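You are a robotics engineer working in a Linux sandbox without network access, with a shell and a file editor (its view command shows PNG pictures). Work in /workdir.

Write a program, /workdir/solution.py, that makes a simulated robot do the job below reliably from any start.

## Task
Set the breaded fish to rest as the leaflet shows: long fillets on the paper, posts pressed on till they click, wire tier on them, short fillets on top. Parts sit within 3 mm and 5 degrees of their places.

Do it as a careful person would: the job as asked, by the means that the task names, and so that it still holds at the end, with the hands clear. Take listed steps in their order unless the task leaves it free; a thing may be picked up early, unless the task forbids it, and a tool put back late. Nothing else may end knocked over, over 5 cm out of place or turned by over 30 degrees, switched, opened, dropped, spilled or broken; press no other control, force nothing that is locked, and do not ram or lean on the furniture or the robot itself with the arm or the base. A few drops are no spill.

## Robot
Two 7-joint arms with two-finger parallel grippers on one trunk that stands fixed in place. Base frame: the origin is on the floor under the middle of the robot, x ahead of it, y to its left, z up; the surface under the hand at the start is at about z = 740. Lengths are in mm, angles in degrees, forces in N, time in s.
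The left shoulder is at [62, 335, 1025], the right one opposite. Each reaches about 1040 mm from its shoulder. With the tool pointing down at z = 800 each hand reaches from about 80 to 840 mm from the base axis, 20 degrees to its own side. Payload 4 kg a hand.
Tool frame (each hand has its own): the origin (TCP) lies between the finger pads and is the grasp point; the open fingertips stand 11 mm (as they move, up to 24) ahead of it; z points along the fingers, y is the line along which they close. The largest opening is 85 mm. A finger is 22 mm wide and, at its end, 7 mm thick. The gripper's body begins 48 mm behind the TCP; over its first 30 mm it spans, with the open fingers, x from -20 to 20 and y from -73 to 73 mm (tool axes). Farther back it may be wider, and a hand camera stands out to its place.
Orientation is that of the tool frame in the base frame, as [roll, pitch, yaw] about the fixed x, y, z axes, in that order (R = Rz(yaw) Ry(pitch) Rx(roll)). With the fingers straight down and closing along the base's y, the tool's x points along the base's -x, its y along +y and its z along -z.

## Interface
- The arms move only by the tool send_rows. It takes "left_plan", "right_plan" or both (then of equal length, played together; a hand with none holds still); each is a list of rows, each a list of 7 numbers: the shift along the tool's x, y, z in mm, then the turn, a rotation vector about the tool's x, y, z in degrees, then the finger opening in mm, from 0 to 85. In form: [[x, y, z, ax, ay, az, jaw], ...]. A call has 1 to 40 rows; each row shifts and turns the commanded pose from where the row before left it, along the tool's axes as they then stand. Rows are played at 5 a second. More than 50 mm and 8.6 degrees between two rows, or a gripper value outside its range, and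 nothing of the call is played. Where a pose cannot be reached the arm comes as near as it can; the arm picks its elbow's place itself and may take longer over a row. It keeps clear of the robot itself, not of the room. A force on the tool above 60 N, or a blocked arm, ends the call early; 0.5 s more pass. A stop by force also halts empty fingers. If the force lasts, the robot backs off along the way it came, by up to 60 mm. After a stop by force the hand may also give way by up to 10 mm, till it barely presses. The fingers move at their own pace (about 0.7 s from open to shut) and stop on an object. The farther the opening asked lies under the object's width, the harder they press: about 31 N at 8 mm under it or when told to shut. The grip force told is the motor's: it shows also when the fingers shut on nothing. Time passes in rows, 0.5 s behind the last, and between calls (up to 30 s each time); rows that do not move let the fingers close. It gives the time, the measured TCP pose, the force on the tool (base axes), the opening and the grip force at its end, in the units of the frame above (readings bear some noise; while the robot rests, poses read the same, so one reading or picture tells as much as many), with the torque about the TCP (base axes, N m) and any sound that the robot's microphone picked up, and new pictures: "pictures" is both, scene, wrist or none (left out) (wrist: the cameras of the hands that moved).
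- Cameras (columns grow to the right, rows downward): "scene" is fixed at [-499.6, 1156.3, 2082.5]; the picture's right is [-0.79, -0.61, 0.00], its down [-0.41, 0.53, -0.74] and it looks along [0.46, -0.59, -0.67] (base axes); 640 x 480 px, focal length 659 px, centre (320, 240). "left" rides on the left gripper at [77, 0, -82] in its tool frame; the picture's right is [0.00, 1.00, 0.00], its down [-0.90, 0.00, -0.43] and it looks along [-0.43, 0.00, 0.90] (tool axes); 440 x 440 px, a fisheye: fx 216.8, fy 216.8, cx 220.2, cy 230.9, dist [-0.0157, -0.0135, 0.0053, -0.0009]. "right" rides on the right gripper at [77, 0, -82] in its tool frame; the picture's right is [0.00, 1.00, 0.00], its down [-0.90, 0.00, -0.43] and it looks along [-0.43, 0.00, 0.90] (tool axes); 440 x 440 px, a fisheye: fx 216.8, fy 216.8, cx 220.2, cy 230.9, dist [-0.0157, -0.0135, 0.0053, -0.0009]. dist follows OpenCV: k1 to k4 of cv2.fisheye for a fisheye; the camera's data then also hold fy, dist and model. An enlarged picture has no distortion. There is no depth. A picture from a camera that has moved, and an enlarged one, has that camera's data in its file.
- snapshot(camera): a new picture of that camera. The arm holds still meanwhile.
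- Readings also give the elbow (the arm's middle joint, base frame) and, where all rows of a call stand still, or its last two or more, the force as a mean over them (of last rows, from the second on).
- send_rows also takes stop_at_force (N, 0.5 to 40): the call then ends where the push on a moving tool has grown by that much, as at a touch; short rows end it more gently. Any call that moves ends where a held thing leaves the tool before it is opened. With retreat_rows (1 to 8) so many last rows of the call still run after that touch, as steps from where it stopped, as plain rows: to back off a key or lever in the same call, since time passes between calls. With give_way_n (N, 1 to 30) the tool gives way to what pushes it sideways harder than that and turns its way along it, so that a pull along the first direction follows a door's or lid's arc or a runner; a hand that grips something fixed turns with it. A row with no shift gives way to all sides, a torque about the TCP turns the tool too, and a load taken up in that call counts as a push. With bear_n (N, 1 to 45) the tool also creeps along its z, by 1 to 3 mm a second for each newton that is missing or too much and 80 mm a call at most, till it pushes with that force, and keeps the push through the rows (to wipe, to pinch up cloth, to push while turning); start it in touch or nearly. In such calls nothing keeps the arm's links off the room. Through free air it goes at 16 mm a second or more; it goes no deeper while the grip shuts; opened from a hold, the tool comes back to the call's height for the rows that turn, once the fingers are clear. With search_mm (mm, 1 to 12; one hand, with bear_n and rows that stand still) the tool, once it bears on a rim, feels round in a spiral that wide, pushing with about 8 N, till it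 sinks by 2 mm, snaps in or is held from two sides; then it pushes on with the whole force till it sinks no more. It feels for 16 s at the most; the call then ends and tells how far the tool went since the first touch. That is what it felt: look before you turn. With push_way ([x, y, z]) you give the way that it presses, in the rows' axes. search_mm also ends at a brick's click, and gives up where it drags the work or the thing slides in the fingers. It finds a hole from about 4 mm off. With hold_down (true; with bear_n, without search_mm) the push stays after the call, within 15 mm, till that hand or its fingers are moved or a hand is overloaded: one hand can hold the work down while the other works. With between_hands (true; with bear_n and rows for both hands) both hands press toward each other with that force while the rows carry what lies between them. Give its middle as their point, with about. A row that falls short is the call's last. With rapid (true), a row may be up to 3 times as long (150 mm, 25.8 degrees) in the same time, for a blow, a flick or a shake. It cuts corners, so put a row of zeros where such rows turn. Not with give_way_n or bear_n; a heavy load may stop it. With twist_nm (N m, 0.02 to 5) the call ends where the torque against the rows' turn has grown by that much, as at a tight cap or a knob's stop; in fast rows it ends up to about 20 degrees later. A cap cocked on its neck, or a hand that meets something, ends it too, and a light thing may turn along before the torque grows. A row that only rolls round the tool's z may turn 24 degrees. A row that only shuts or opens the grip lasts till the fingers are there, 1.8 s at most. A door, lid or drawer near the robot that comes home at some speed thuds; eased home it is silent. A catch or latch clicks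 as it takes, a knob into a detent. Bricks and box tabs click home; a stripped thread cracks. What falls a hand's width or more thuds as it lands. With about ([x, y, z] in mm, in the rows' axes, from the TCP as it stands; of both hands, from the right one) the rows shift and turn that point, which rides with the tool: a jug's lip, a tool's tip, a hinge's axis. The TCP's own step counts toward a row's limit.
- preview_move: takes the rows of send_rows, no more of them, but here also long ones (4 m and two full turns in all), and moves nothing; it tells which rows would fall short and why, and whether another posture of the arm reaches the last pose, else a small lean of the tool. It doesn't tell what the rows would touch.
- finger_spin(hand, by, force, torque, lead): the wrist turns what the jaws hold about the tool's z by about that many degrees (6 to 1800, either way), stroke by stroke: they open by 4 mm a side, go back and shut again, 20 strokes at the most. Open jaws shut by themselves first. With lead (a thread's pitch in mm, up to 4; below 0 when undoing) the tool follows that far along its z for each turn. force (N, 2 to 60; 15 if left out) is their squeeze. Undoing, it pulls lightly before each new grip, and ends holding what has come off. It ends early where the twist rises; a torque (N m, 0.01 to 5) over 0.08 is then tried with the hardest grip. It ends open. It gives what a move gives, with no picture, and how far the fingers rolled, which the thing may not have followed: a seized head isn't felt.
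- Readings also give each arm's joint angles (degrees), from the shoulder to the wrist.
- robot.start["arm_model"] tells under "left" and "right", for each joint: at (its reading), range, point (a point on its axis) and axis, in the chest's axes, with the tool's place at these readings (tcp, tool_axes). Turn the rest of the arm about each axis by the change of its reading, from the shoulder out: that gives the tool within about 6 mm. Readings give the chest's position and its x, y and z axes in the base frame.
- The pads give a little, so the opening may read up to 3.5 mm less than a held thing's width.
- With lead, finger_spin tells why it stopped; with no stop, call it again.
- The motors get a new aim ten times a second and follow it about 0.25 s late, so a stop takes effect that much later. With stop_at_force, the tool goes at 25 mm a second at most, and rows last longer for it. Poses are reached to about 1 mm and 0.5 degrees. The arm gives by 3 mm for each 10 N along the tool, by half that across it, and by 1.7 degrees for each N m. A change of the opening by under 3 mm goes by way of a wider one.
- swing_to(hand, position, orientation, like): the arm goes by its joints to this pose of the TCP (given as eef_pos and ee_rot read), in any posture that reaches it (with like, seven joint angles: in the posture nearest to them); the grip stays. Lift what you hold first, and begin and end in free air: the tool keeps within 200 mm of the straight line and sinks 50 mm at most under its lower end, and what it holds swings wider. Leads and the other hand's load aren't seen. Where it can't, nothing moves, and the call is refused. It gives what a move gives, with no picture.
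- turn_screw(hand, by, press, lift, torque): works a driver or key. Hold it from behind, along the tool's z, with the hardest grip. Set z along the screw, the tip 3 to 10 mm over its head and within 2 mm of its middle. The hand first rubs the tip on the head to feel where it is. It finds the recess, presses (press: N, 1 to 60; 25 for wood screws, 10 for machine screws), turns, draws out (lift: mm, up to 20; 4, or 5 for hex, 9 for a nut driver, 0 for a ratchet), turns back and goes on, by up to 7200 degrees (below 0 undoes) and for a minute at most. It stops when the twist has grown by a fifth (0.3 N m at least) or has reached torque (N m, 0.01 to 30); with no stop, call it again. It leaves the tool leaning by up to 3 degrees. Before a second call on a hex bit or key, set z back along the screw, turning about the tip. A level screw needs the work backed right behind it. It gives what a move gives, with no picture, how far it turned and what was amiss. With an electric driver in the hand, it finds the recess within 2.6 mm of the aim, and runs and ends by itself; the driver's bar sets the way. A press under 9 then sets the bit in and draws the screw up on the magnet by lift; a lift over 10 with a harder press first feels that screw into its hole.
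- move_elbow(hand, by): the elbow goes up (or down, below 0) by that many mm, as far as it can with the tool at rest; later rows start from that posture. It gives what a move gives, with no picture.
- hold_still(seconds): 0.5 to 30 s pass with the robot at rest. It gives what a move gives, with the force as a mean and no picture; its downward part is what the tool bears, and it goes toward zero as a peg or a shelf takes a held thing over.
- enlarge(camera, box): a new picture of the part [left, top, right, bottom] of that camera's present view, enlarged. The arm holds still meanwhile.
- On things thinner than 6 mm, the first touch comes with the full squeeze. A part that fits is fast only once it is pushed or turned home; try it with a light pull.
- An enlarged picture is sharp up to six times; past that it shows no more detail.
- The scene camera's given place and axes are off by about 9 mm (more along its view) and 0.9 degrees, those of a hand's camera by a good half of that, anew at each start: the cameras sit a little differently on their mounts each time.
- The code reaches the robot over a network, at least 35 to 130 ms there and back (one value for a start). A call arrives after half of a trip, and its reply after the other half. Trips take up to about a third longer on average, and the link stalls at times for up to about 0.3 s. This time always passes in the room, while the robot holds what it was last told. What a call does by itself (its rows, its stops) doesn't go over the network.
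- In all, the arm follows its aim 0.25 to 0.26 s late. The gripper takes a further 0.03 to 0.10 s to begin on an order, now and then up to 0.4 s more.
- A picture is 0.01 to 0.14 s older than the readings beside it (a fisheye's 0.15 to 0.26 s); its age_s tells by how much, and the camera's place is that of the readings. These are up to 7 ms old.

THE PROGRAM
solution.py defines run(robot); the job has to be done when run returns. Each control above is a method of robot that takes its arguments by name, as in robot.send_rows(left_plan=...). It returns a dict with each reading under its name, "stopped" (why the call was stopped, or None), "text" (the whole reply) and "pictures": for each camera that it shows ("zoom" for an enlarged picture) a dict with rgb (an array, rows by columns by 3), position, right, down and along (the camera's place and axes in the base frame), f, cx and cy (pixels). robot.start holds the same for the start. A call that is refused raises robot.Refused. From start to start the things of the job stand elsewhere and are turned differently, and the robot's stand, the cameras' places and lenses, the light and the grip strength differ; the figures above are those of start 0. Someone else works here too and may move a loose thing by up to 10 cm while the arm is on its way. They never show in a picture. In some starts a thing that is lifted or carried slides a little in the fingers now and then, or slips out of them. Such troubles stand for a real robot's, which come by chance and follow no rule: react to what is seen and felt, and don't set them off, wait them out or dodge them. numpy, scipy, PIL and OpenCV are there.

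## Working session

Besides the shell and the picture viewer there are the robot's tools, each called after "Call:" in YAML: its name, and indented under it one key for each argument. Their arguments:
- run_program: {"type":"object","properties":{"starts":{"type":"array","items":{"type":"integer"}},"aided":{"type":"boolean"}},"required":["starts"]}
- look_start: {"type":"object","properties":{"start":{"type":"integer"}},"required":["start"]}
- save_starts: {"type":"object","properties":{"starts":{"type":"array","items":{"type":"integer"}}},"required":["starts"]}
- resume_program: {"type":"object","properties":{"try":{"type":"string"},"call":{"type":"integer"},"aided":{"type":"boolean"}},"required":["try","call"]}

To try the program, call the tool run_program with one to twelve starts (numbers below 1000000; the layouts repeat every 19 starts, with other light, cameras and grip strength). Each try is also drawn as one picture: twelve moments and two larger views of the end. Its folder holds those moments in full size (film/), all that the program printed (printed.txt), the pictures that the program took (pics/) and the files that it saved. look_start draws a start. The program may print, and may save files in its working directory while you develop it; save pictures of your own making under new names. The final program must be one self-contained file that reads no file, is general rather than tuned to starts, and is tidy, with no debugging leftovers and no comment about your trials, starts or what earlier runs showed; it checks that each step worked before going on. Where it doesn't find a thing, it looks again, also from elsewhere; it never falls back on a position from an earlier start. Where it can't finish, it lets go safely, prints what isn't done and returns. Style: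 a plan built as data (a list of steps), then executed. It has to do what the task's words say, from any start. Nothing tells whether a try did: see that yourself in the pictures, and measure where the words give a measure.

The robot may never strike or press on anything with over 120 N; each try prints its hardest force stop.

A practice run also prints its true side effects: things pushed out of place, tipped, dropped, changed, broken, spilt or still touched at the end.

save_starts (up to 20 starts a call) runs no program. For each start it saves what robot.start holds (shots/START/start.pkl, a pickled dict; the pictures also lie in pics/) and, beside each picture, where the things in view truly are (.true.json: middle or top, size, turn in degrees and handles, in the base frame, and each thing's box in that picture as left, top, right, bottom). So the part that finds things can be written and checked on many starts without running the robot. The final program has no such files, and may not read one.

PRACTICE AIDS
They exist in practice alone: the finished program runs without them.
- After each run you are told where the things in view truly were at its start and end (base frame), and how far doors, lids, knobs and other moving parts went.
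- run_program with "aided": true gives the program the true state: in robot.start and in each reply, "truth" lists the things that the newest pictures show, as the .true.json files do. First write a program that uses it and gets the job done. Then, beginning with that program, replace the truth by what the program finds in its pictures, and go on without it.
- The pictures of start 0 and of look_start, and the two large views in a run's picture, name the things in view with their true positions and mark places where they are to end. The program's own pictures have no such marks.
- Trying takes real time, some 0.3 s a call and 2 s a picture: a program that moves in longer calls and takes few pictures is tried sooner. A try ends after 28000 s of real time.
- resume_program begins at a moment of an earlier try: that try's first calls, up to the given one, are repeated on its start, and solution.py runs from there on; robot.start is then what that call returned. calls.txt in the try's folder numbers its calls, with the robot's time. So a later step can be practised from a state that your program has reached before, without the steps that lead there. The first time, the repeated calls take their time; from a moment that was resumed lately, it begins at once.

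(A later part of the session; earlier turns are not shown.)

```bash
cd /workdir/dev && wc -l *.py && cat a_core.py b_arm.py
```

```text
   131 a_core.py
    23 an.py
   190 b_arm.py
    57 c_view.py
    28 cam.py
   185 d_fit.py
    61 devtail.py
    93 e_shapes.py
     4 ed.py
   200 f_scene.py
   147 g_plan.py
   413 h_job.py
    21 leaf.py
     9 mkcal.py
    12 mont.py
    36 off.py
    23 p1.py
    46 p2.py
    37 p3.py
    41 p4.py
    33 p5.py
    61 probe_base.py
    15 rec.py
    39 show.py
     9 t_a.py
     4 t_b.py
    21 t_cal.py
    10 t_cal2.py
    24 t_cal3.py
    20 t_det.py
    19 t_det2.py
    19 t_det3.py
    26 t_det4.py
    21 t_det5.py
    25 t_det6.py
    20 t_h.py
     8 t_j.py
    20 t_ly.py
    28 t_model.py
    12 t_mos.py
    37 t_plan.py
    14 t_post.py
    25 t_prof.py
     7 t_rel.py
    18 t_scan.py
    13 t_w.py
     6 truth.py
  2311 total
"""Set breaded fish to rest on a two-tier stand, as the leaflet shows.

Lengths are in mm, angles in degrees, forces in N. A pose is a 4x4 matrix in the
base frame. Every thing has its own frame with the origin in the middle of its foot.
"""
import itertools
from contextlib import suppress
from dataclasses import dataclass, replace
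from functools import cache, cached_property

import cv2
import numpy as np
from scipy.fft import fft2, ifft2, next_fast_len
from scipy.ndimage import gaussian_filter1d
from scipy.optimize import least_squares
from scipy.spatial import cKDTree
from scipy.spatial.transform import Rotation


class Trouble(Exception):
    """An attempt did not work; the step may be tried again."""


# ---------------------------------------------------------------- geometry

UP = np.array([0.0, 0.0, 1.0])


def shift(x=0.0, y=0.0, z=0.0):
    pose = np.eye(4)
    pose[:3, 3] = x, y, z
    return pose


def turn(x=0.0, y=0.0, z=0.0):
    pose = np.eye(4)
    pose[:3, :3] = Rotation.from_rotvec([x, y, z], degrees=True).as_matrix()
    return pose


def flat(x, y, z, yaw):
    return shift(x, y, z) @ turn(z=yaw)


def pointing(yaw=0.0, lean=0.0):
    """Fingers down; a positive lean tips the wrist over the way that raises the camera."""
    return turn(z=yaw) @ turn(y=180.0 + lean)


def inverse(pose):
    return np.linalg.inv(pose)


def apply(pose, points):
    return np.asarray(points, float) @ pose[:3, :3].T + pose[:3, 3]


def raised(pose, height):
    return shift(z=height) @ pose


def unit(vector):
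    return vector / (np.linalg.norm(vector, axis=-1, keepdims=True) + 1e-12)


def wrap(angle):
    return (angle + 180.0) % 360.0 - 180.0


def rotvec(pose):
    return Rotation.from_matrix(pose[:3, :3]).as_rotvec(degrees=True)


def yaw_of(pose):
    """The turn about the vertical, read from the y axis."""
    return np.degrees(np.arctan2(-pose[0, 1], pose[1, 1]))


def tilt_of(pose):
    return np.degrees(np.arccos(np.clip(pose[2, 2], -1.0, 1.0)))


def apart(a, b):
    """The level distance between two poses."""
    return float(np.linalg.norm(a[:2, 3] - b[:2, 3]))


def mismatch(a, b):
    """The distance and the angle between two poses."""
    return np.linalg.norm(a[:3, 3] - b[:3, 3]), np.linalg.norm(rotvec(inverse(a) @ b))


def lattice(xs, ys, z=0.0):
    x, y = np.meshgrid(xs, ys)
    return np.stack([x, y, np.full(x.shape, float(z))], -1)


def fingertip(jaw):
    """How far the fingertips stand ahead of the TCP at this opening."""
    return 11.0 + 0.94 * (np.sqrt(57.15 ** 2 - (jaw / 2.0 - 4.9) ** 2) - 43.0)


def hand_boxes(jaw):
    """The hand as boxes (low corner, high corner) in the tool frame, folded at y = 0."""
    tip, pad = fingertip(jaw), jaw / 2.0
    return np.array([
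        [[-11, pad, tip - 43], [11, pad + 7, tip]],
        [[-9, pad, tip - 43], [9, pad + 14, tip - 6]],
        [[-19, pad - 3, -60], [19, min(pad + 42, 73), tip - 43]],
        [[-20, -9, -110], [20, 73, -48]],
        [[-55, -9, -320], [45, 47, -62]],
        [[40, -9, -180], [90, 47, -138]],
        [[62, -9, -120], [106, 17, -74]]], float)


def skin(box, pitch):
    """Points all over the faces of a box."""
    sides = [np.linspace(a, b, int((b - a) / pitch) + 2) for a, b in box.T]
    points = np.stack(np.meshgrid(*sides), -1).reshape(-1, 3)
    return points[((points == box[0]) | (points == box[1])).any(1)]


@cache
def hand_cloud(jaw):
    """Points all over the hand, whose body counts as larger than it is."""
    margins, pitches = (0, 0, 2, 6, 6, 8, 8), (3, 3, 5, 7, 12, 12, 8)
    half = np.concatenate([skin(box + [[-margin], [margin]], pitch)
                           for box, margin, pitch in zip(hand_boxes(jaw), margins, pitches)])
    return np.concatenate([half, half * [1, -1, 1]])


# ---------------------------------------------------------------- the arms

OPEN = 85.0


class Arm:
    """One arm with its hand and camera."""

    def __init__(self, robot, side, readings):
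        self.robot, self.side, self.readings = robot, side, readings
        self.outward = 1.0 if side == "left" else -1.0
        self.park = shift(280.0, 465.0 * self.outward, 1000.0) @ pointing(180.0)
        self.aim = self.pose
        self.jaw = min(self.width, OPEN)
        model = robot.start["arm_model"][side]
        joints = np.array(model["point"])
        self.shoulder = joints[1] @ np.array(readings["chest axes"]) + readings["chest position"]
        self.upper = np.linalg.norm(joints[3] - joints[1])
        self.fore = np.linalg.norm(joints[5] - joints[3])
        self.hand = np.linalg.norm(model["tcp"] - joints[5])
        self.roll_sign = np.sign(np.dot(model["axis"][6], self.pose[:3, 2]))
        hinge = np.array(model["axis"][5]) * np.sign(model["at"][5])
        self.roll_zero = model["at"][6] - self._roll(hinge, self.pose)
        picture = robot.start["pictures"][side]
        axes = np.stack([picture["right"], picture["down"], picture["along"]], 1)
        camera = shift(*picture["position"]) @ turn(*Rotation.from_matrix(axes).as_rotvec(degrees=True))
        self.eye = inverse(self.pose) @ camera  # the camera's pose in the tool frame

    @property
    def pose(self):
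        pose = shift(*self.readings[self.side + "_eef_pos"])
        angles = self.readings[self.side + "_ee_rot"]
        pose[:3, :3] = Rotation.from_euler("xyz", angles, degrees=True).as_matrix()
        return pose

    @property
    def width(self):
        return float(self.readings[self.side + "_grip_width"])

    @property
    def joints(self):
        return self.readings[self.side + "_joint angles"]

    def _roll(self, hinge, pose):
        return self.roll_sign * np.degrees(np.arctan2(hinge @ pose[:3, 0], hinge @ pose[:3, 1]))

    def posture(self, pose):
        """With the elbow up: the room left in the joints (0 at the edge of use), and joint 7."""
        span = pose[:3, 3] - self.hand * pose[:3, 2] - self.shoulder
        length = np.linalg.norm(span)
        cos = np.clip((self.fore ** 2 + length ** 2 - self.upper ** 2) / (2 * self.fore * length), -1, 1)
        ahead = span / length
        across = unit(np.cross(UP, ahead))
        forearm = ahead * cos - np.cross(ahead, across) * np.sqrt(1 - cos ** 2)
        hinge = unit(np.cross(forearm, pose[:3, 2]))
        bend = np.degrees(np.arccos(np.clip(forearm @ pose[:3, 2], -1, 1)))
        roll = wrap(self.roll_zero + self._roll(hinge, pose))
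        room = min((self.upper + self.fore - 14 - length) / 2, (length - 265) / 2,
                   (np.hypot(*span[:2]) - 150) / 2, 112 - bend, bend - 10,
                   60 * (hinge @ across + 0.3), 162 - abs(roll))
        return room, roll

    def room(self, *poses):
        return min(self.posture(pose)[0] for pose in poses)

    def sweep(self, start, goal, roll):
        """The turn about the vertical from start, with joint 7 at roll, that keeps joint 7 in range."""
        short = wrap(yaw_of(goal) - yaw_of(start))
        by_joint = -self.roll_sign * (self.posture(goal)[1] - roll)
        return short + 360.0 * round((by_joint - short) / 360.0)

    @staticmethod
    def between(start, goal, sweep, share, load=None):
        """A pose on the way. A load (its pose in the tool frame) goes straight and keeps its tilt."""
        if load is None:
            ends = [rotvec(p @ inverse(pointing(yaw_of(p)))) for p in (start, goal)]
            pose = turn(*(ends[0] + share * (ends[1] - ends[0]))) @ pointing(yaw_of(start) + share * sweep)
            point = np.zeros(3)
        else:
            rest = rotvec(inverse(start) @ turn(z=-sweep) @ goal)
            pose = turn(z=share * sweep) @ start @ turn(*(share * rest))
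            point = load[:3, 3]
        pose[:3, 3] = (1 - share) * apply(start, point) + share * apply(goal, point) - pose[:3, :3] @ point
        return pose

    def way(self, start, goal, load):
        """Poses along the way from start to goal, to check it by."""
        sweep = self.sweep(start, goal, self.posture(start)[1])
        count = 3 + int(max(abs(sweep) / 15.0, apart(start, goal) / 40.0))
        return [self.between(start, goal, sweep, share, load) for share in np.linspace(0, 1, count)]

    def leg(self, start, goal, sweep, pace, load=None):
        """The poses of the rows from start to goal, easing in and out."""
        reach = 0.0 if load is None else np.linalg.norm(load[:2, 3]) * np.radians(abs(sweep))
        angle = abs(sweep) + np.linalg.norm(rotvec(inverse(start) @ turn(z=-sweep) @ goal))
        lean = np.degrees(np.arccos(np.clip(-min(start[2, 2], goal[2, 2], key=abs), -1, 1)))
        need = max((mismatch(start, goal)[0] + reach) / pace, angle * (1 + lean / 90) / min(7.5, pace / 4))
        count = int(np.ceil(need)) + (2 if need > 1 else 0) or 1
        steps = np.minimum(np.minimum(np.arange(1, count + 1), np.arange(count, 0, -1)), 2)
        return [self.between(start, goal, sweep, s, load) for s in np.cumsum(steps) / steps.sum()]

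    def call(self, control, **arguments):
        reply = getattr(self.robot, control)(**arguments)
        self.readings.update({key: value for key, value in reply.items() if key != "pictures"})
        return reply

    def play(self, poses, **options):
        """Send the poses as rows. Returns the last reply."""
        for first in range(0, len(poses), 40):
            rows = []
            for pose in poses[first:first + 40]:
                step = inverse(self.aim) @ pose
                rows.append([*map(float, step[:3, 3]), *map(float, rotvec(step)), float(self.jaw)])
                self.aim = pose
            reply = self.call("send_rows", **{self.side + "_plan": rows}, **options)
            if reply["stopped"] or "bear_n" in options:
                self.aim = self.pose
                break
        return reply

    def move(self, *goals, pace=45.0, load=None):
        """Go through free air by way of these poses and come to rest."""
        roll = self.joints[6]
        poses, start = [], self.aim
        for goal in goals:
            poses += self.leg(start, goal, self.sweep(start, goal, roll), pace, load)
            start, roll = goal, self.posture(goal)[1]
        for _ in range(3):
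            reply = self.play(poses + [start] * 2)
            if reply["stopped"]:
                raise Trouble(f"the {self.side} arm was stopped: {reply['stopped']}")
            distance, angle = mismatch(self.pose, start)
            if distance < 4.0 and angle < 2.0:
                return
            self.aim = self.pose
            poses = self.leg(self.aim, start, wrap(yaw_of(start) - yaw_of(self.aim)), 20.0, load)
        raise Trouble(f"the {self.side} arm fell short of its goal")

    def straighten(self):
        """In free air, bring the elbow up and the shoulder to the middle of its range."""
        pose = self.pose
        span = pose[:3, 3] - self.hand * pose[:3, 2] - self.shoulder
        bearing, length = np.degrees(np.arctan2(span[1], span[0])), np.linalg.norm(span)
        rise = np.arcsin(span[2] / length) + np.arccos(min(
            (self.upper ** 2 + length ** 2 - self.fore ** 2) / (2 * self.upper * length), 1.0))
        if self.readings[self.side + "_elbow"][2] < self.shoulder[2] + self.upper * np.sin(rise) - 25.0:
            self.call("move_elbow", hand=self.side, by=300.0)
        if abs(self.joints[0] + bearing) > 80.0:
            like = [-bearing, 90.0 - np.degrees(rise), 0.0, self.joints[3], 0.0, 70.0, self.posture(pose)[1]]
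            with suppress(self.robot.Refused):
                self.call("swing_to", hand=self.side, like=[float(angle) for angle in like],
                          position=self.readings[self.side + "_eef_pos"],
                          orientation=self.readings[self.side + "_ee_rot"])
        if mismatch(self.pose, pose)[0] > 0.0:
            self.aim = self.pose

    def settle(self, goal):
        """Take out the small error that the arm comes to rest with."""
        for _ in range(4):
            error = inverse(self.pose) @ goal
            if apart(self.pose, goal) < 0.5 and np.linalg.norm(rotvec(error)) < 0.25:
                return
            self.play([self.aim @ shift(*(0.8 * error[:3, 3])) @ turn(*(0.8 * rotvec(error)))] * 2)

    def lower(self, depth, force):
        """Go slowly straight down; True where a touch ended the move."""
        count = int(depth / 4.0) + 1
        poses = [raised(self.aim, -depth * (i + 1) / count) for i in range(count)]
        return bool(self.play(poses, stop_at_force=force)["stopped"])

    def bear(self, force, shifts, **options):
        """Press straight down while the tool goes through these shifts. Returns what was told."""
        down = [float(v) for v in -self.aim[2, :3]]
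        poses = [shift(*step) @ self.aim for step in shifts]
        return self.play(poses, bear_n=force, push_way=down, **options)["text"]

    def grip(self, jaw):
        self.jaw = float(np.clip(jaw, 0.0, OPEN))
        self.play([self.aim])

    def snapshot(self):
        return View(self.call("snapshot", camera=self.side)["pictures"][self.side], self)

    def looking(self, point, yaw, lean, distance):
        """The pose at which the camera looks straight at a point; yaw counts from the shoulder's bearing."""
        pose = pointing(np.degrees(np.arctan2(*(point - self.shoulder)[1::-1])) + yaw, lean)
        camera = pose @ self.eye
        return shift(*(point - distance * camera[:3, 2] - camera[:3, 3])) @ pose
```

```bash
cd /workdir/dev && cat c_view.py d_fit.py e_shapes.py
```

```text
# ---------------------------------------------------------------- pictures

class View:
    """A fisheye picture of a hand's camera, with where the hand stood."""

    def __init__(self, picture, arm):
        self.arm, self.tool, self.boxes = arm, arm.pose, hand_boxes(min(arm.width, OPEN))[:4]
        self.focal = np.array([picture["f"], picture["fy"]], float)
        self.centre = np.array([picture["cx"], picture["cy"]], float)
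        self.dist = picture["dist"]
        self.rgb = np.asarray(picture["rgb"])
        self.size = self.rgb.shape[1::-1]
        self.image = np.log(self.rgb.astype(np.float32) + 12.0)

    @property
    def camera(self):
        return self.tool @ self.arm.eye

    def project(self, points):
        local = apply(inverse(self.camera), points)
        radius = np.hypot(local[..., 0], local[..., 1]) + 1e-9
        angle = np.arctan2(radius, local[..., 2])
        scale = angle * np.polyval([*self.dist[::-1], 1.0], angle ** 2) / radius
        return self.centre + self.focal * local[..., :2] * scale[..., None]

    def sees(self, points, margin=2.0, screens=()):
        """Which points lie in the picture and are hidden neither by the hand nor by the screening things."""
        pixels, eye = self.project(points), self.camera[:3, 3]
        seen = ((pixels > 2) & (pixels < np.array(self.size) - 3)).all(-1)
        seen &= unit(points - eye) @ self.camera[:3, 2] > 0.53
        solids = [(self.tool, self.boxes), (self.tool @ np.diag([1, -1, 1, 1]), self.boxes)]
        solids += [(thing.pose, thing.kind.boxes) for thing in screens]
        for pose, boxes in solids:
            origin = apply(inverse(pose), eye)
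            rays = apply(inverse(pose), points) - origin + 1e-9
            for low, high in boxes:
                a, b = (low - margin - origin) / rays, (high + margin - origin) / rays
                enter, leave = np.minimum(a, b).max(-1), np.maximum(a, b).min(-1)
                seen &= ~((enter < leave) & (enter > 0) & (enter < 1))
        return seen

    def colours(self, pixels):
        """The logarithms of red, green and blue at an array of pixels with two leading axes."""
        u, v = pixels[..., 0].astype(np.float32), pixels[..., 1].astype(np.float32)
        return cv2.remap(self.image, u, v, cv2.INTER_LINEAR, borderMode=cv2.BORDER_REPLICATE)

    def overhead(self, xs, ys, height, screens):
        """The colours on a level grid, and weights that tell how well each cell is seen."""
        def spread(values):
            return cv2.resize(values.astype(np.float32), None, fx=4, fy=4)[4:len(ys) + 4, 4:len(xs) + 4]

        coarse = lattice(*(v[0] + (v[1] - v[0]) * (np.arange(-4, len(v) + 8, 4) + 1.5) for v in (xs, ys)), height)
        rays = self.camera[:3, 3] - coarse
        weight = self.sees(coarse, 6.0, screens) * unit(rays)[..., 2] ** 8 * 250.0 / np.linalg.norm(rays, axis=-1)
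        return self.colours(spread(self.project(coarse))), spread(weight)


# ---------------------------------------------------------------- fitting shapes to pictures

LEVEL = (0, 1, 5)
ANY_WAY = (0, 1, 2, 3, 4, 5)


@dataclass(eq=False)
class Part:
    """A convex piece of a thing."""
    points: np.ndarray
    tones: list             # weights of red, green and blue that give more on the part than beside it
    contrast: float = 0.02  # the fall in tone per mm that makes a fair edge
    hazy: float = 0.0       # the share of its outline that may show no edge

    def silhouette(self, eye, count):
        """Points spread evenly along the outline that is seen from the eye."""
        rays = self.points - eye
        ahead = unit(rays.mean(0))
        plane = rays @ np.linalg.svd(ahead[None])[2][1:].T / np.maximum(rays @ ahead, 1.0)[:, None]
        ring = cv2.convexHull(plane.astype(np.float32), returnPoints=False)[:, 0]
        ring = np.append(ring, ring[0])
        run = np.append(0.0, np.cumsum(np.linalg.norm(np.diff(plane[ring], axis=0), axis=1)))
        at = (np.arange(count) + 0.5) * run[-1] / count
        return np.stack([np.interp(at, run, column) for column in self.points[ring].T], 1)


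def outward(ring):
    """The outward normals of a closed line in a plane."""
    normals = unit(np.roll(ring, -1, 0) - np.roll(ring, 1, 0))[:, ::-1] * [1, -1]
    return normals * np.sign(np.sum(normals * (ring - ring.mean(0))))


def nudged(pose, change, free=ANY_WAY):
    """The pose shifted along, and turned about, those of its own six axes that are free."""
    full = np.zeros(6)
    full[list(free)] = change
    return pose @ shift(*full[:3]) @ turn(*full[3:])


class Outline:
    """The edges that one view shows near the outline that a part has at a pose."""

    COUNT = 72

    def __init__(self, view, part, pose, reach, screens):
        eye = apply(inverse(pose), view.camera[:3, 3])
        points = part.silhouette(eye, self.COUNT)
        seen = view.sees(apply(pose, points), screens=screens)
        pixels = view.project(apply(pose, points))
        normals, tangents = outward(pixels), np.roll(pixels, -1, 0) - np.roll(pixels, 1, 0)
        self.scale = view.focal[0] / np.linalg.norm(part.points.mean(0) - eye)
        self.pitch = max(0.5 / self.scale, 0.3)
        self.middle = int(reach / self.pitch) + 2
        self.steps = np.arange(-self.middle, self.middle + 1) * self.pitch
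        across = self.scale * self.steps[:, None] * normals[:, None]
        colours = np.mean([view.colours((pixels + k * tangents)[:, None] + across) for k in (-0.17, 0, 0.17)], 0)
        slopes = gaussian_filter1d(colours[seen], 2.0, axis=1, order=1, mode="nearest") / self.pitch
        fall = (-slopes @ np.transpose(part.tones)).max(-1)
        self.view, self.points, self.pixels, self.normals = view, points[seen], pixels[seen], normals[seen]
        self.fall, self.score = fall, fall / (np.abs(fall) + part.contrast)
        self.light = np.exp(gaussian_filter1d(colours[seen].mean(-1), 2.0, axis=1, mode="nearest"))

    def offsets(self, pose):
        """How far outward, in mm, the outline's points lie at another pose."""
        return np.sum((self.view.project(apply(pose, self.points)) - self.pixels) * self.normals, 1) / self.scale

    def support(self, offsets):
        """The strength of the edges at rows of such offsets."""
        columns = np.clip(np.rint(offsets / self.pitch).astype(int) + self.middle, 0, 2 * self.middle)
        return self.score[np.arange(len(self.score)), columns]

    def edges(self):
        """The offset of the strongest edge at each point, and a weight from 0 to 1 for it."""
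        rough = (self.fall * (1 - 0.5 * (self.steps / self.steps[-1]) ** 2)).argmax(1)
        linear = self.fall * self.light
        best = (linear * (np.abs(np.arange(len(self.steps)) - rough[:, None]) < 4))[:, 1:-1].argmax(1) + 1
        rows = np.arange(len(best))
        before, peak, after = (linear[rows, best + k] for k in (-1, 0, 1))
        bend = np.maximum(2 * peak - before - after, 1e-6)
        offsets = self.steps[best] + self.pitch * np.clip((after - before) / (2 * bend), -1, 1)
        return offsets, np.maximum(self.score[rows, best], 0.0)


def fit(parts, pose, views, free=LEVEL, reach=8.0, screens=()):
    """Move the pose till the parts' outlines lie on edges. Returns it and a quality up to 1."""
    size = max(np.linalg.norm(part.points, axis=1).max() for part in parts)
    units = np.array([1.0 if axis < 3 else min(57.3 / size, 1.5) for axis in free])
    tries = np.random.default_rng(0).uniform(-1, 1, (1500, len(free)))
    for span in (reach, reach / 2, 0.0, 0.0, 0.0):
        outlines = [Outline(view, part, pose, 1.5 * span + 2.5, screens) for view in views for part in parts]
        count = sum(len(outline.points) for outline in outlines)
        if count < 25:
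            return pose, 0.0
        slopes = [np.stack([o.offsets(nudged(pose, step, free)) for step in np.diag(units)]) for o in outlines]
        if span:
            votes = sum(o.support(span * tries @ slope).sum(1) for o, slope in zip(outlines, slopes))
            change = span * tries[votes.argmax()]
        else:
            offsets, weights = (np.concatenate(column) for column in zip(*(o.edges() for o in outlines)))
            slope, change = np.concatenate(slopes, 1), np.zeros(len(free))
            for _ in range(5):
                weighed = slope * weights / (1 + (change @ slope - offsets) ** 2)
                change = np.linalg.solve(weighed @ slope.T + 0.3 * np.eye(len(free)), weighed @ offsets)
        pose = nudged(pose, change * units, free)
    support = np.concatenate([o.support(change @ slope) for o, slope in zip(outlines, slopes)])
    skipped = int(parts[0].hazy * count)
    return pose, float(np.sort(support)[skipped:skipped + count // 3].mean())


def scan(parts, views, heights, yaws, low, high, most, inset=0.0, screens=()):
    """The likeliest places (x, y, yaw) of parts between two corners, by their outlines from above."""
    rings = [part.silhouette(1e4 * UP, 160)[:, :2] for part in parts]
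    cell = 2.0 if np.abs(rings).max() < 100 else 4.0
    xs, ys = (a + cell * np.arange(next_fast_len(int((b - a) / cell))) for a, b in zip(low, high))
    fields, total = np.zeros((len(parts), len(ys), len(xs)), np.complex64), 0.04 * len(heights)
    for view, height in itertools.product(views, heights):
        image, weight = view.overhead(xs, ys, height, screens)
        total = total + weight
        for field, part in zip(fields, parts):
            down, along = np.gradient(cv2.GaussianBlur(image @ np.float32(part.tones[0]), (0, 0), 0.8), cell)
            field -= weight * (along + 1j * down) / (np.hypot(along, down) + 0.4 * part.contrast)
    spectra = fft2(fields / total)
    best, best_yaw = np.full(fields.shape[1:], -1.0), np.zeros(fields.shape[1:])
    for yaw in yaws:
        kernels = np.zeros_like(fields)
        for kernel, ring in zip(kernels, rings):
            ring = ring @ turn(z=yaw)[:2, :2].T
            normals = outward(ring)
            bends = gaussian_filter1d(np.linalg.norm(normals - np.roll(normals, 1, 0), axis=1), 4, mode="wrap")
            weights = bends / bends.sum() + 0.7 / len(ring) if inset else np.ones(len(ring))
            cells = np.rint((ring - inset * normals) / cell).astype(int)
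            np.add.at(kernel, (cells[:, 1], cells[:, 0]), normals @ [1, 1j] * weights / weights.sum())
        score = ifft2((spectra * fft2(kernels).conj()).mean(0)).real
        best_yaw[score > best] = yaw
        best = np.maximum(best, score)
    places = []
    for _ in range(most):
        row, column = np.unravel_index(best.argmax(), best.shape)
        places.append((xs[column], ys[row], best_yaw[row, column]))
        cv2.circle(best, (int(column), int(row)), 9, -1.0, -1)
    return places


def dark_spots(views, low, high, known):
    """The middles (x, y) of small things that look black from every side, but for known black places."""
    cell = 2.0
    xs, ys = (np.arange(a, b, cell) for a, b in zip(low, high))
    images, weights = zip(*(view.overhead(xs, ys, TABLE + 16.0, ()) for view in views))
    useful = np.array(weights) > np.maximum(0.4 * np.max(weights, 0), 0.01)
    red = np.where(useful, np.array(images)[..., 0], 0.0).max(0)
    usual = np.percentile(red[red > 0], 70)
    red = cv2.GaussianBlur(np.where(red > 0, red, usual).astype(np.float32), (0, 0), 1.0)
    small, large = (cv2.getStructuringElement(cv2.MORPH_ELLIPSE, (size, size)) for size in (4, 17))
    surround = cv2.morphologyEx(red, cv2.MORPH_CLOSE, large)
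    darkness = (surround - red) * (surround > usual - 0.9) * ~known(lattice(xs, ys))
    spots = cv2.morphologyEx((darkness > 0.55).astype(np.uint8), cv2.MORPH_OPEN, small)
    count, labels, _, middles = cv2.connectedComponentsWithStats(spots)
    order = sorted(range(1, count), key=lambda label: -darkness[labels == label].sum())
    return [np.array(low) + cell * middles[label] for label in order]


def calibrate(arm, views, pan):
    """Find how the arm's camera sits on its mount, from views of the paper. False if they disagree."""
    def placed(values):
        arm.eye = nudged(eye, values[:6])
        return Thing(PAN, nudged(pan.pose, values[6:9], LEVEL))

    def errors(values):
        pose = placed(values).pose
        misses = [weight * (outline.offsets(pose) - offset + values[9] / outline.scale)
                  for outline, (offset, weight) in zip(outlines, edges)]
        return np.concatenate(misses + [values[:3] / 30, values[3:6] / 4, values[9:] * reach ** 2 / 3])

    eye, values = arm.eye, np.zeros(10)
    for reach in (18.0, 12.0, 8.0, 5.0, 3.0, 2.5):
        seen = placed(values)
        outlines = [Outline(view, PAN.parts[0], seen.pose, reach, [seen]) for view in views]
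        edges = [outline.edges() for outline in outlines]
        values = least_squares(errors, values, loss="soft_l1" if reach > 5 else "cauchy", f_scale=reach / 8).x
    misfits = [np.median(np.abs(offset) + 3 * (weight < 0.5)) for offset, weight in edges if len(offset) > 20]
    agreed = len(misfits) > 2 and np.percentile(misfits, 75) < 0.9
    pan.pose = placed(values * agreed).pose
    return agreed


# ---------------------------------------------------------------- the things of the job

TABLE = 740.0
PAPER, LINER, SEAT, TIER_SEAT, WIRES = 6.0, 12.0, 7.0, 62.0, 4.0  # heights of what things rest on
SLOTS = (-90.0, -30.0, 30.0, 90.0)                                # along the pan, for either kind of fillet
STUDS = tuple(itertools.product((-140.0, 140.0), (83.0, -83.0)))

BRIGHT, DARK = [(0.33, 0.33, 0.33)], [(-0.33, -0.33, -0.33)]
WARM, COLD, RED = [(1.0, 0.0, -1.0)], [(-1.0, 0.0, 1.0)], [(0.6, -0.6, 0.0)]
GOLDEN = [(0.6, 1.0, -0.6), (0.6, 1.4, -2.0), (0.4, 0.6, 0.0)]


@dataclass(eq=False)
class Kind:
    name: str
    parts: list         # what the cameras see of it
    boxes: np.ndarray   # what is solid of it: low and high corners
    sure: float         # the quality of a fit from which it counts as seen
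    width: float = 0.0  # what the fingers read when they hold it

    @cached_property
    def cloud(self):
        """Points all over the solid boxes."""
        return np.concatenate([skin(box, 3.0 if np.abs(self.boxes).max() < 100 else 8.0) for box in self.boxes])


@dataclass(eq=False)
class Thing:
    kind: Kind
    pose: np.ndarray
    place: int = None  # the number of the place that it is given to

    @property
    def cloud(self):
        return apply(self.pose, self.kind.cloud)

    def covers(self, points, half_x, half_y):
        """Which points lie over a rectangle round the thing's middle."""
        return (np.abs(apply(inverse(self.pose), points)[..., :2]) < [half_x, half_y]).all(-1)

    def overlaps(self, other):
        """Whether the two take up much the same room."""
        middles = [apply(thing.pose, thing.kind.boxes.mean(1)) for thing in (self, other)]
        return np.linalg.norm(middles[0][:, None] - middles[1], axis=2).min() < 19.0


def block(half_x, half_y, *heights):
    return np.array(list(itertools.product((-half_x, half_x), (-half_y, half_y), heights)), float)


def lathe(*rings):
    """A round body from its rings along z: (radius, height)."""
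    angles = np.linspace(0, 2 * np.pi, 24, endpoint=False)
    return np.array([(r * np.cos(a), r * np.sin(a), z) for r, z in rings for a in angles])


def walls(half_x, half_y, thickness, height):
    x, y = half_x - thickness, half_y - thickness
    return np.array([[[-half_x, y, 0], [half_x, half_y, height]], [[-half_x, -half_y, 0], [half_x, -y, height]],
                     [[x, -half_y, 0], [half_x, half_y, height]], [[-half_x, -half_y, 0], [-x, half_y, height]]])


def fillet_kind(name, sections):
    """A fillet from its rounded cross-sections, from head to tail: (y, left, right, bottom, top)."""
    angles = np.linspace(0, 2 * np.pi, 16, endpoint=False)
    across, up = (np.sign(v) * np.abs(v) ** (2 / 3) / 2 + 0.5 for v in (np.cos(angles), np.sin(angles)))
    points = [np.stack([left + (right - left) * across, np.full(16, y), low + (top - low) * up], 1)
              for y, left, right, low, top in sections]
    boxes = [[[(a[1] + b[1]) / 2, a[0], 0], [(a[2] + b[2]) / 2, b[0], max(a[4], b[4])]]
             for a, b in zip(sections, sections[1:])]
    return Kind(name, [Part(np.concatenate(points), GOLDEN)], np.array(boxes, float), 0.44, 38.5)


LONG = fillet_kind("long fillet", [
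    (-68.5, -4, 1, 5, 12), (-58, -17, 14, 1, 16), (-42, -22, 19.5, 0, 18), (-20, -20, 18.5, 0, 21),
    (8, -17.5, 17.5, 0, 20.5), (40, -16, 17, 0, 15.5), (62, -9, 12, 1, 13.5), (68, -7, 7, 2, 11)])
SHORT = fillet_kind("short fillet", [
    (-42.5, -1, 9.5, 4, 14), (-38, -10.5, 14.5, 0, 17), (-24, -20, 19, 0, 19), (-12, -19.5, 19, 0, 20),
    (5, -18, 19, 0, 18), (29, -12.5, 16, 0, 16.5), (35, -11, 15, 0, 12), (42.5, 2, 12.5, 3, 11.5)])
FILLETS = (LONG, SHORT)
PAN = Kind("pan", [Part(block(126, 94, PAPER), BRIGHT, 0.04, 0.25)], walls(162.5, 106, 5, 19.5), 0.5)
TRAY = Kind("tray", [Part(block(161.5, 173.5, 29.0), COLD, 0.02, 0.25), Part(block(146.5, 159, LINER), WARM)],
            walls(158, 170.5, 5, 32), 0.4)
POST = Kind("post", [Part(lathe((9.5, 0), (9.5, 55)), DARK, 0.1, 0.35)],
            np.array([[[-8, -8, 0], [8, 8, 55]], [[-3, -3, 55], [3, 3, 72]]], float), 0.45, 19.0)
PIN = Part(lathe((3.5, 55), (3.5, 66), (1.0, 72)), BRIGHT + DARK + COLD, 0.1)
TIER = Kind("tier", [Part(apply(shift(x), block(6.5, 30, 30.0, 42.0)), RED, 0.03, 0.25) for x in (-140, 140)],
            np.array([[[-150, -93, 0], [150, 93, WIRES]], [[-147, -40, 0], [-133, 40, 43]],
                      [[133, -40, 0], [147, 40, 43]]], float), 0.45, 13.5)
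LEAFLET = Kind("leaflet", [Part(np.array([[x, y, 2.04 * y] for x in (-210, 210) for y in (0, 130)]), COLD, 0.02, 0.3)],
               np.array([[[-212, 13 * k, 26.5 * k], [212, 193 - 6 * k, 26.5 * (k + 1)]] for k in range(10)]), 0.3)
```

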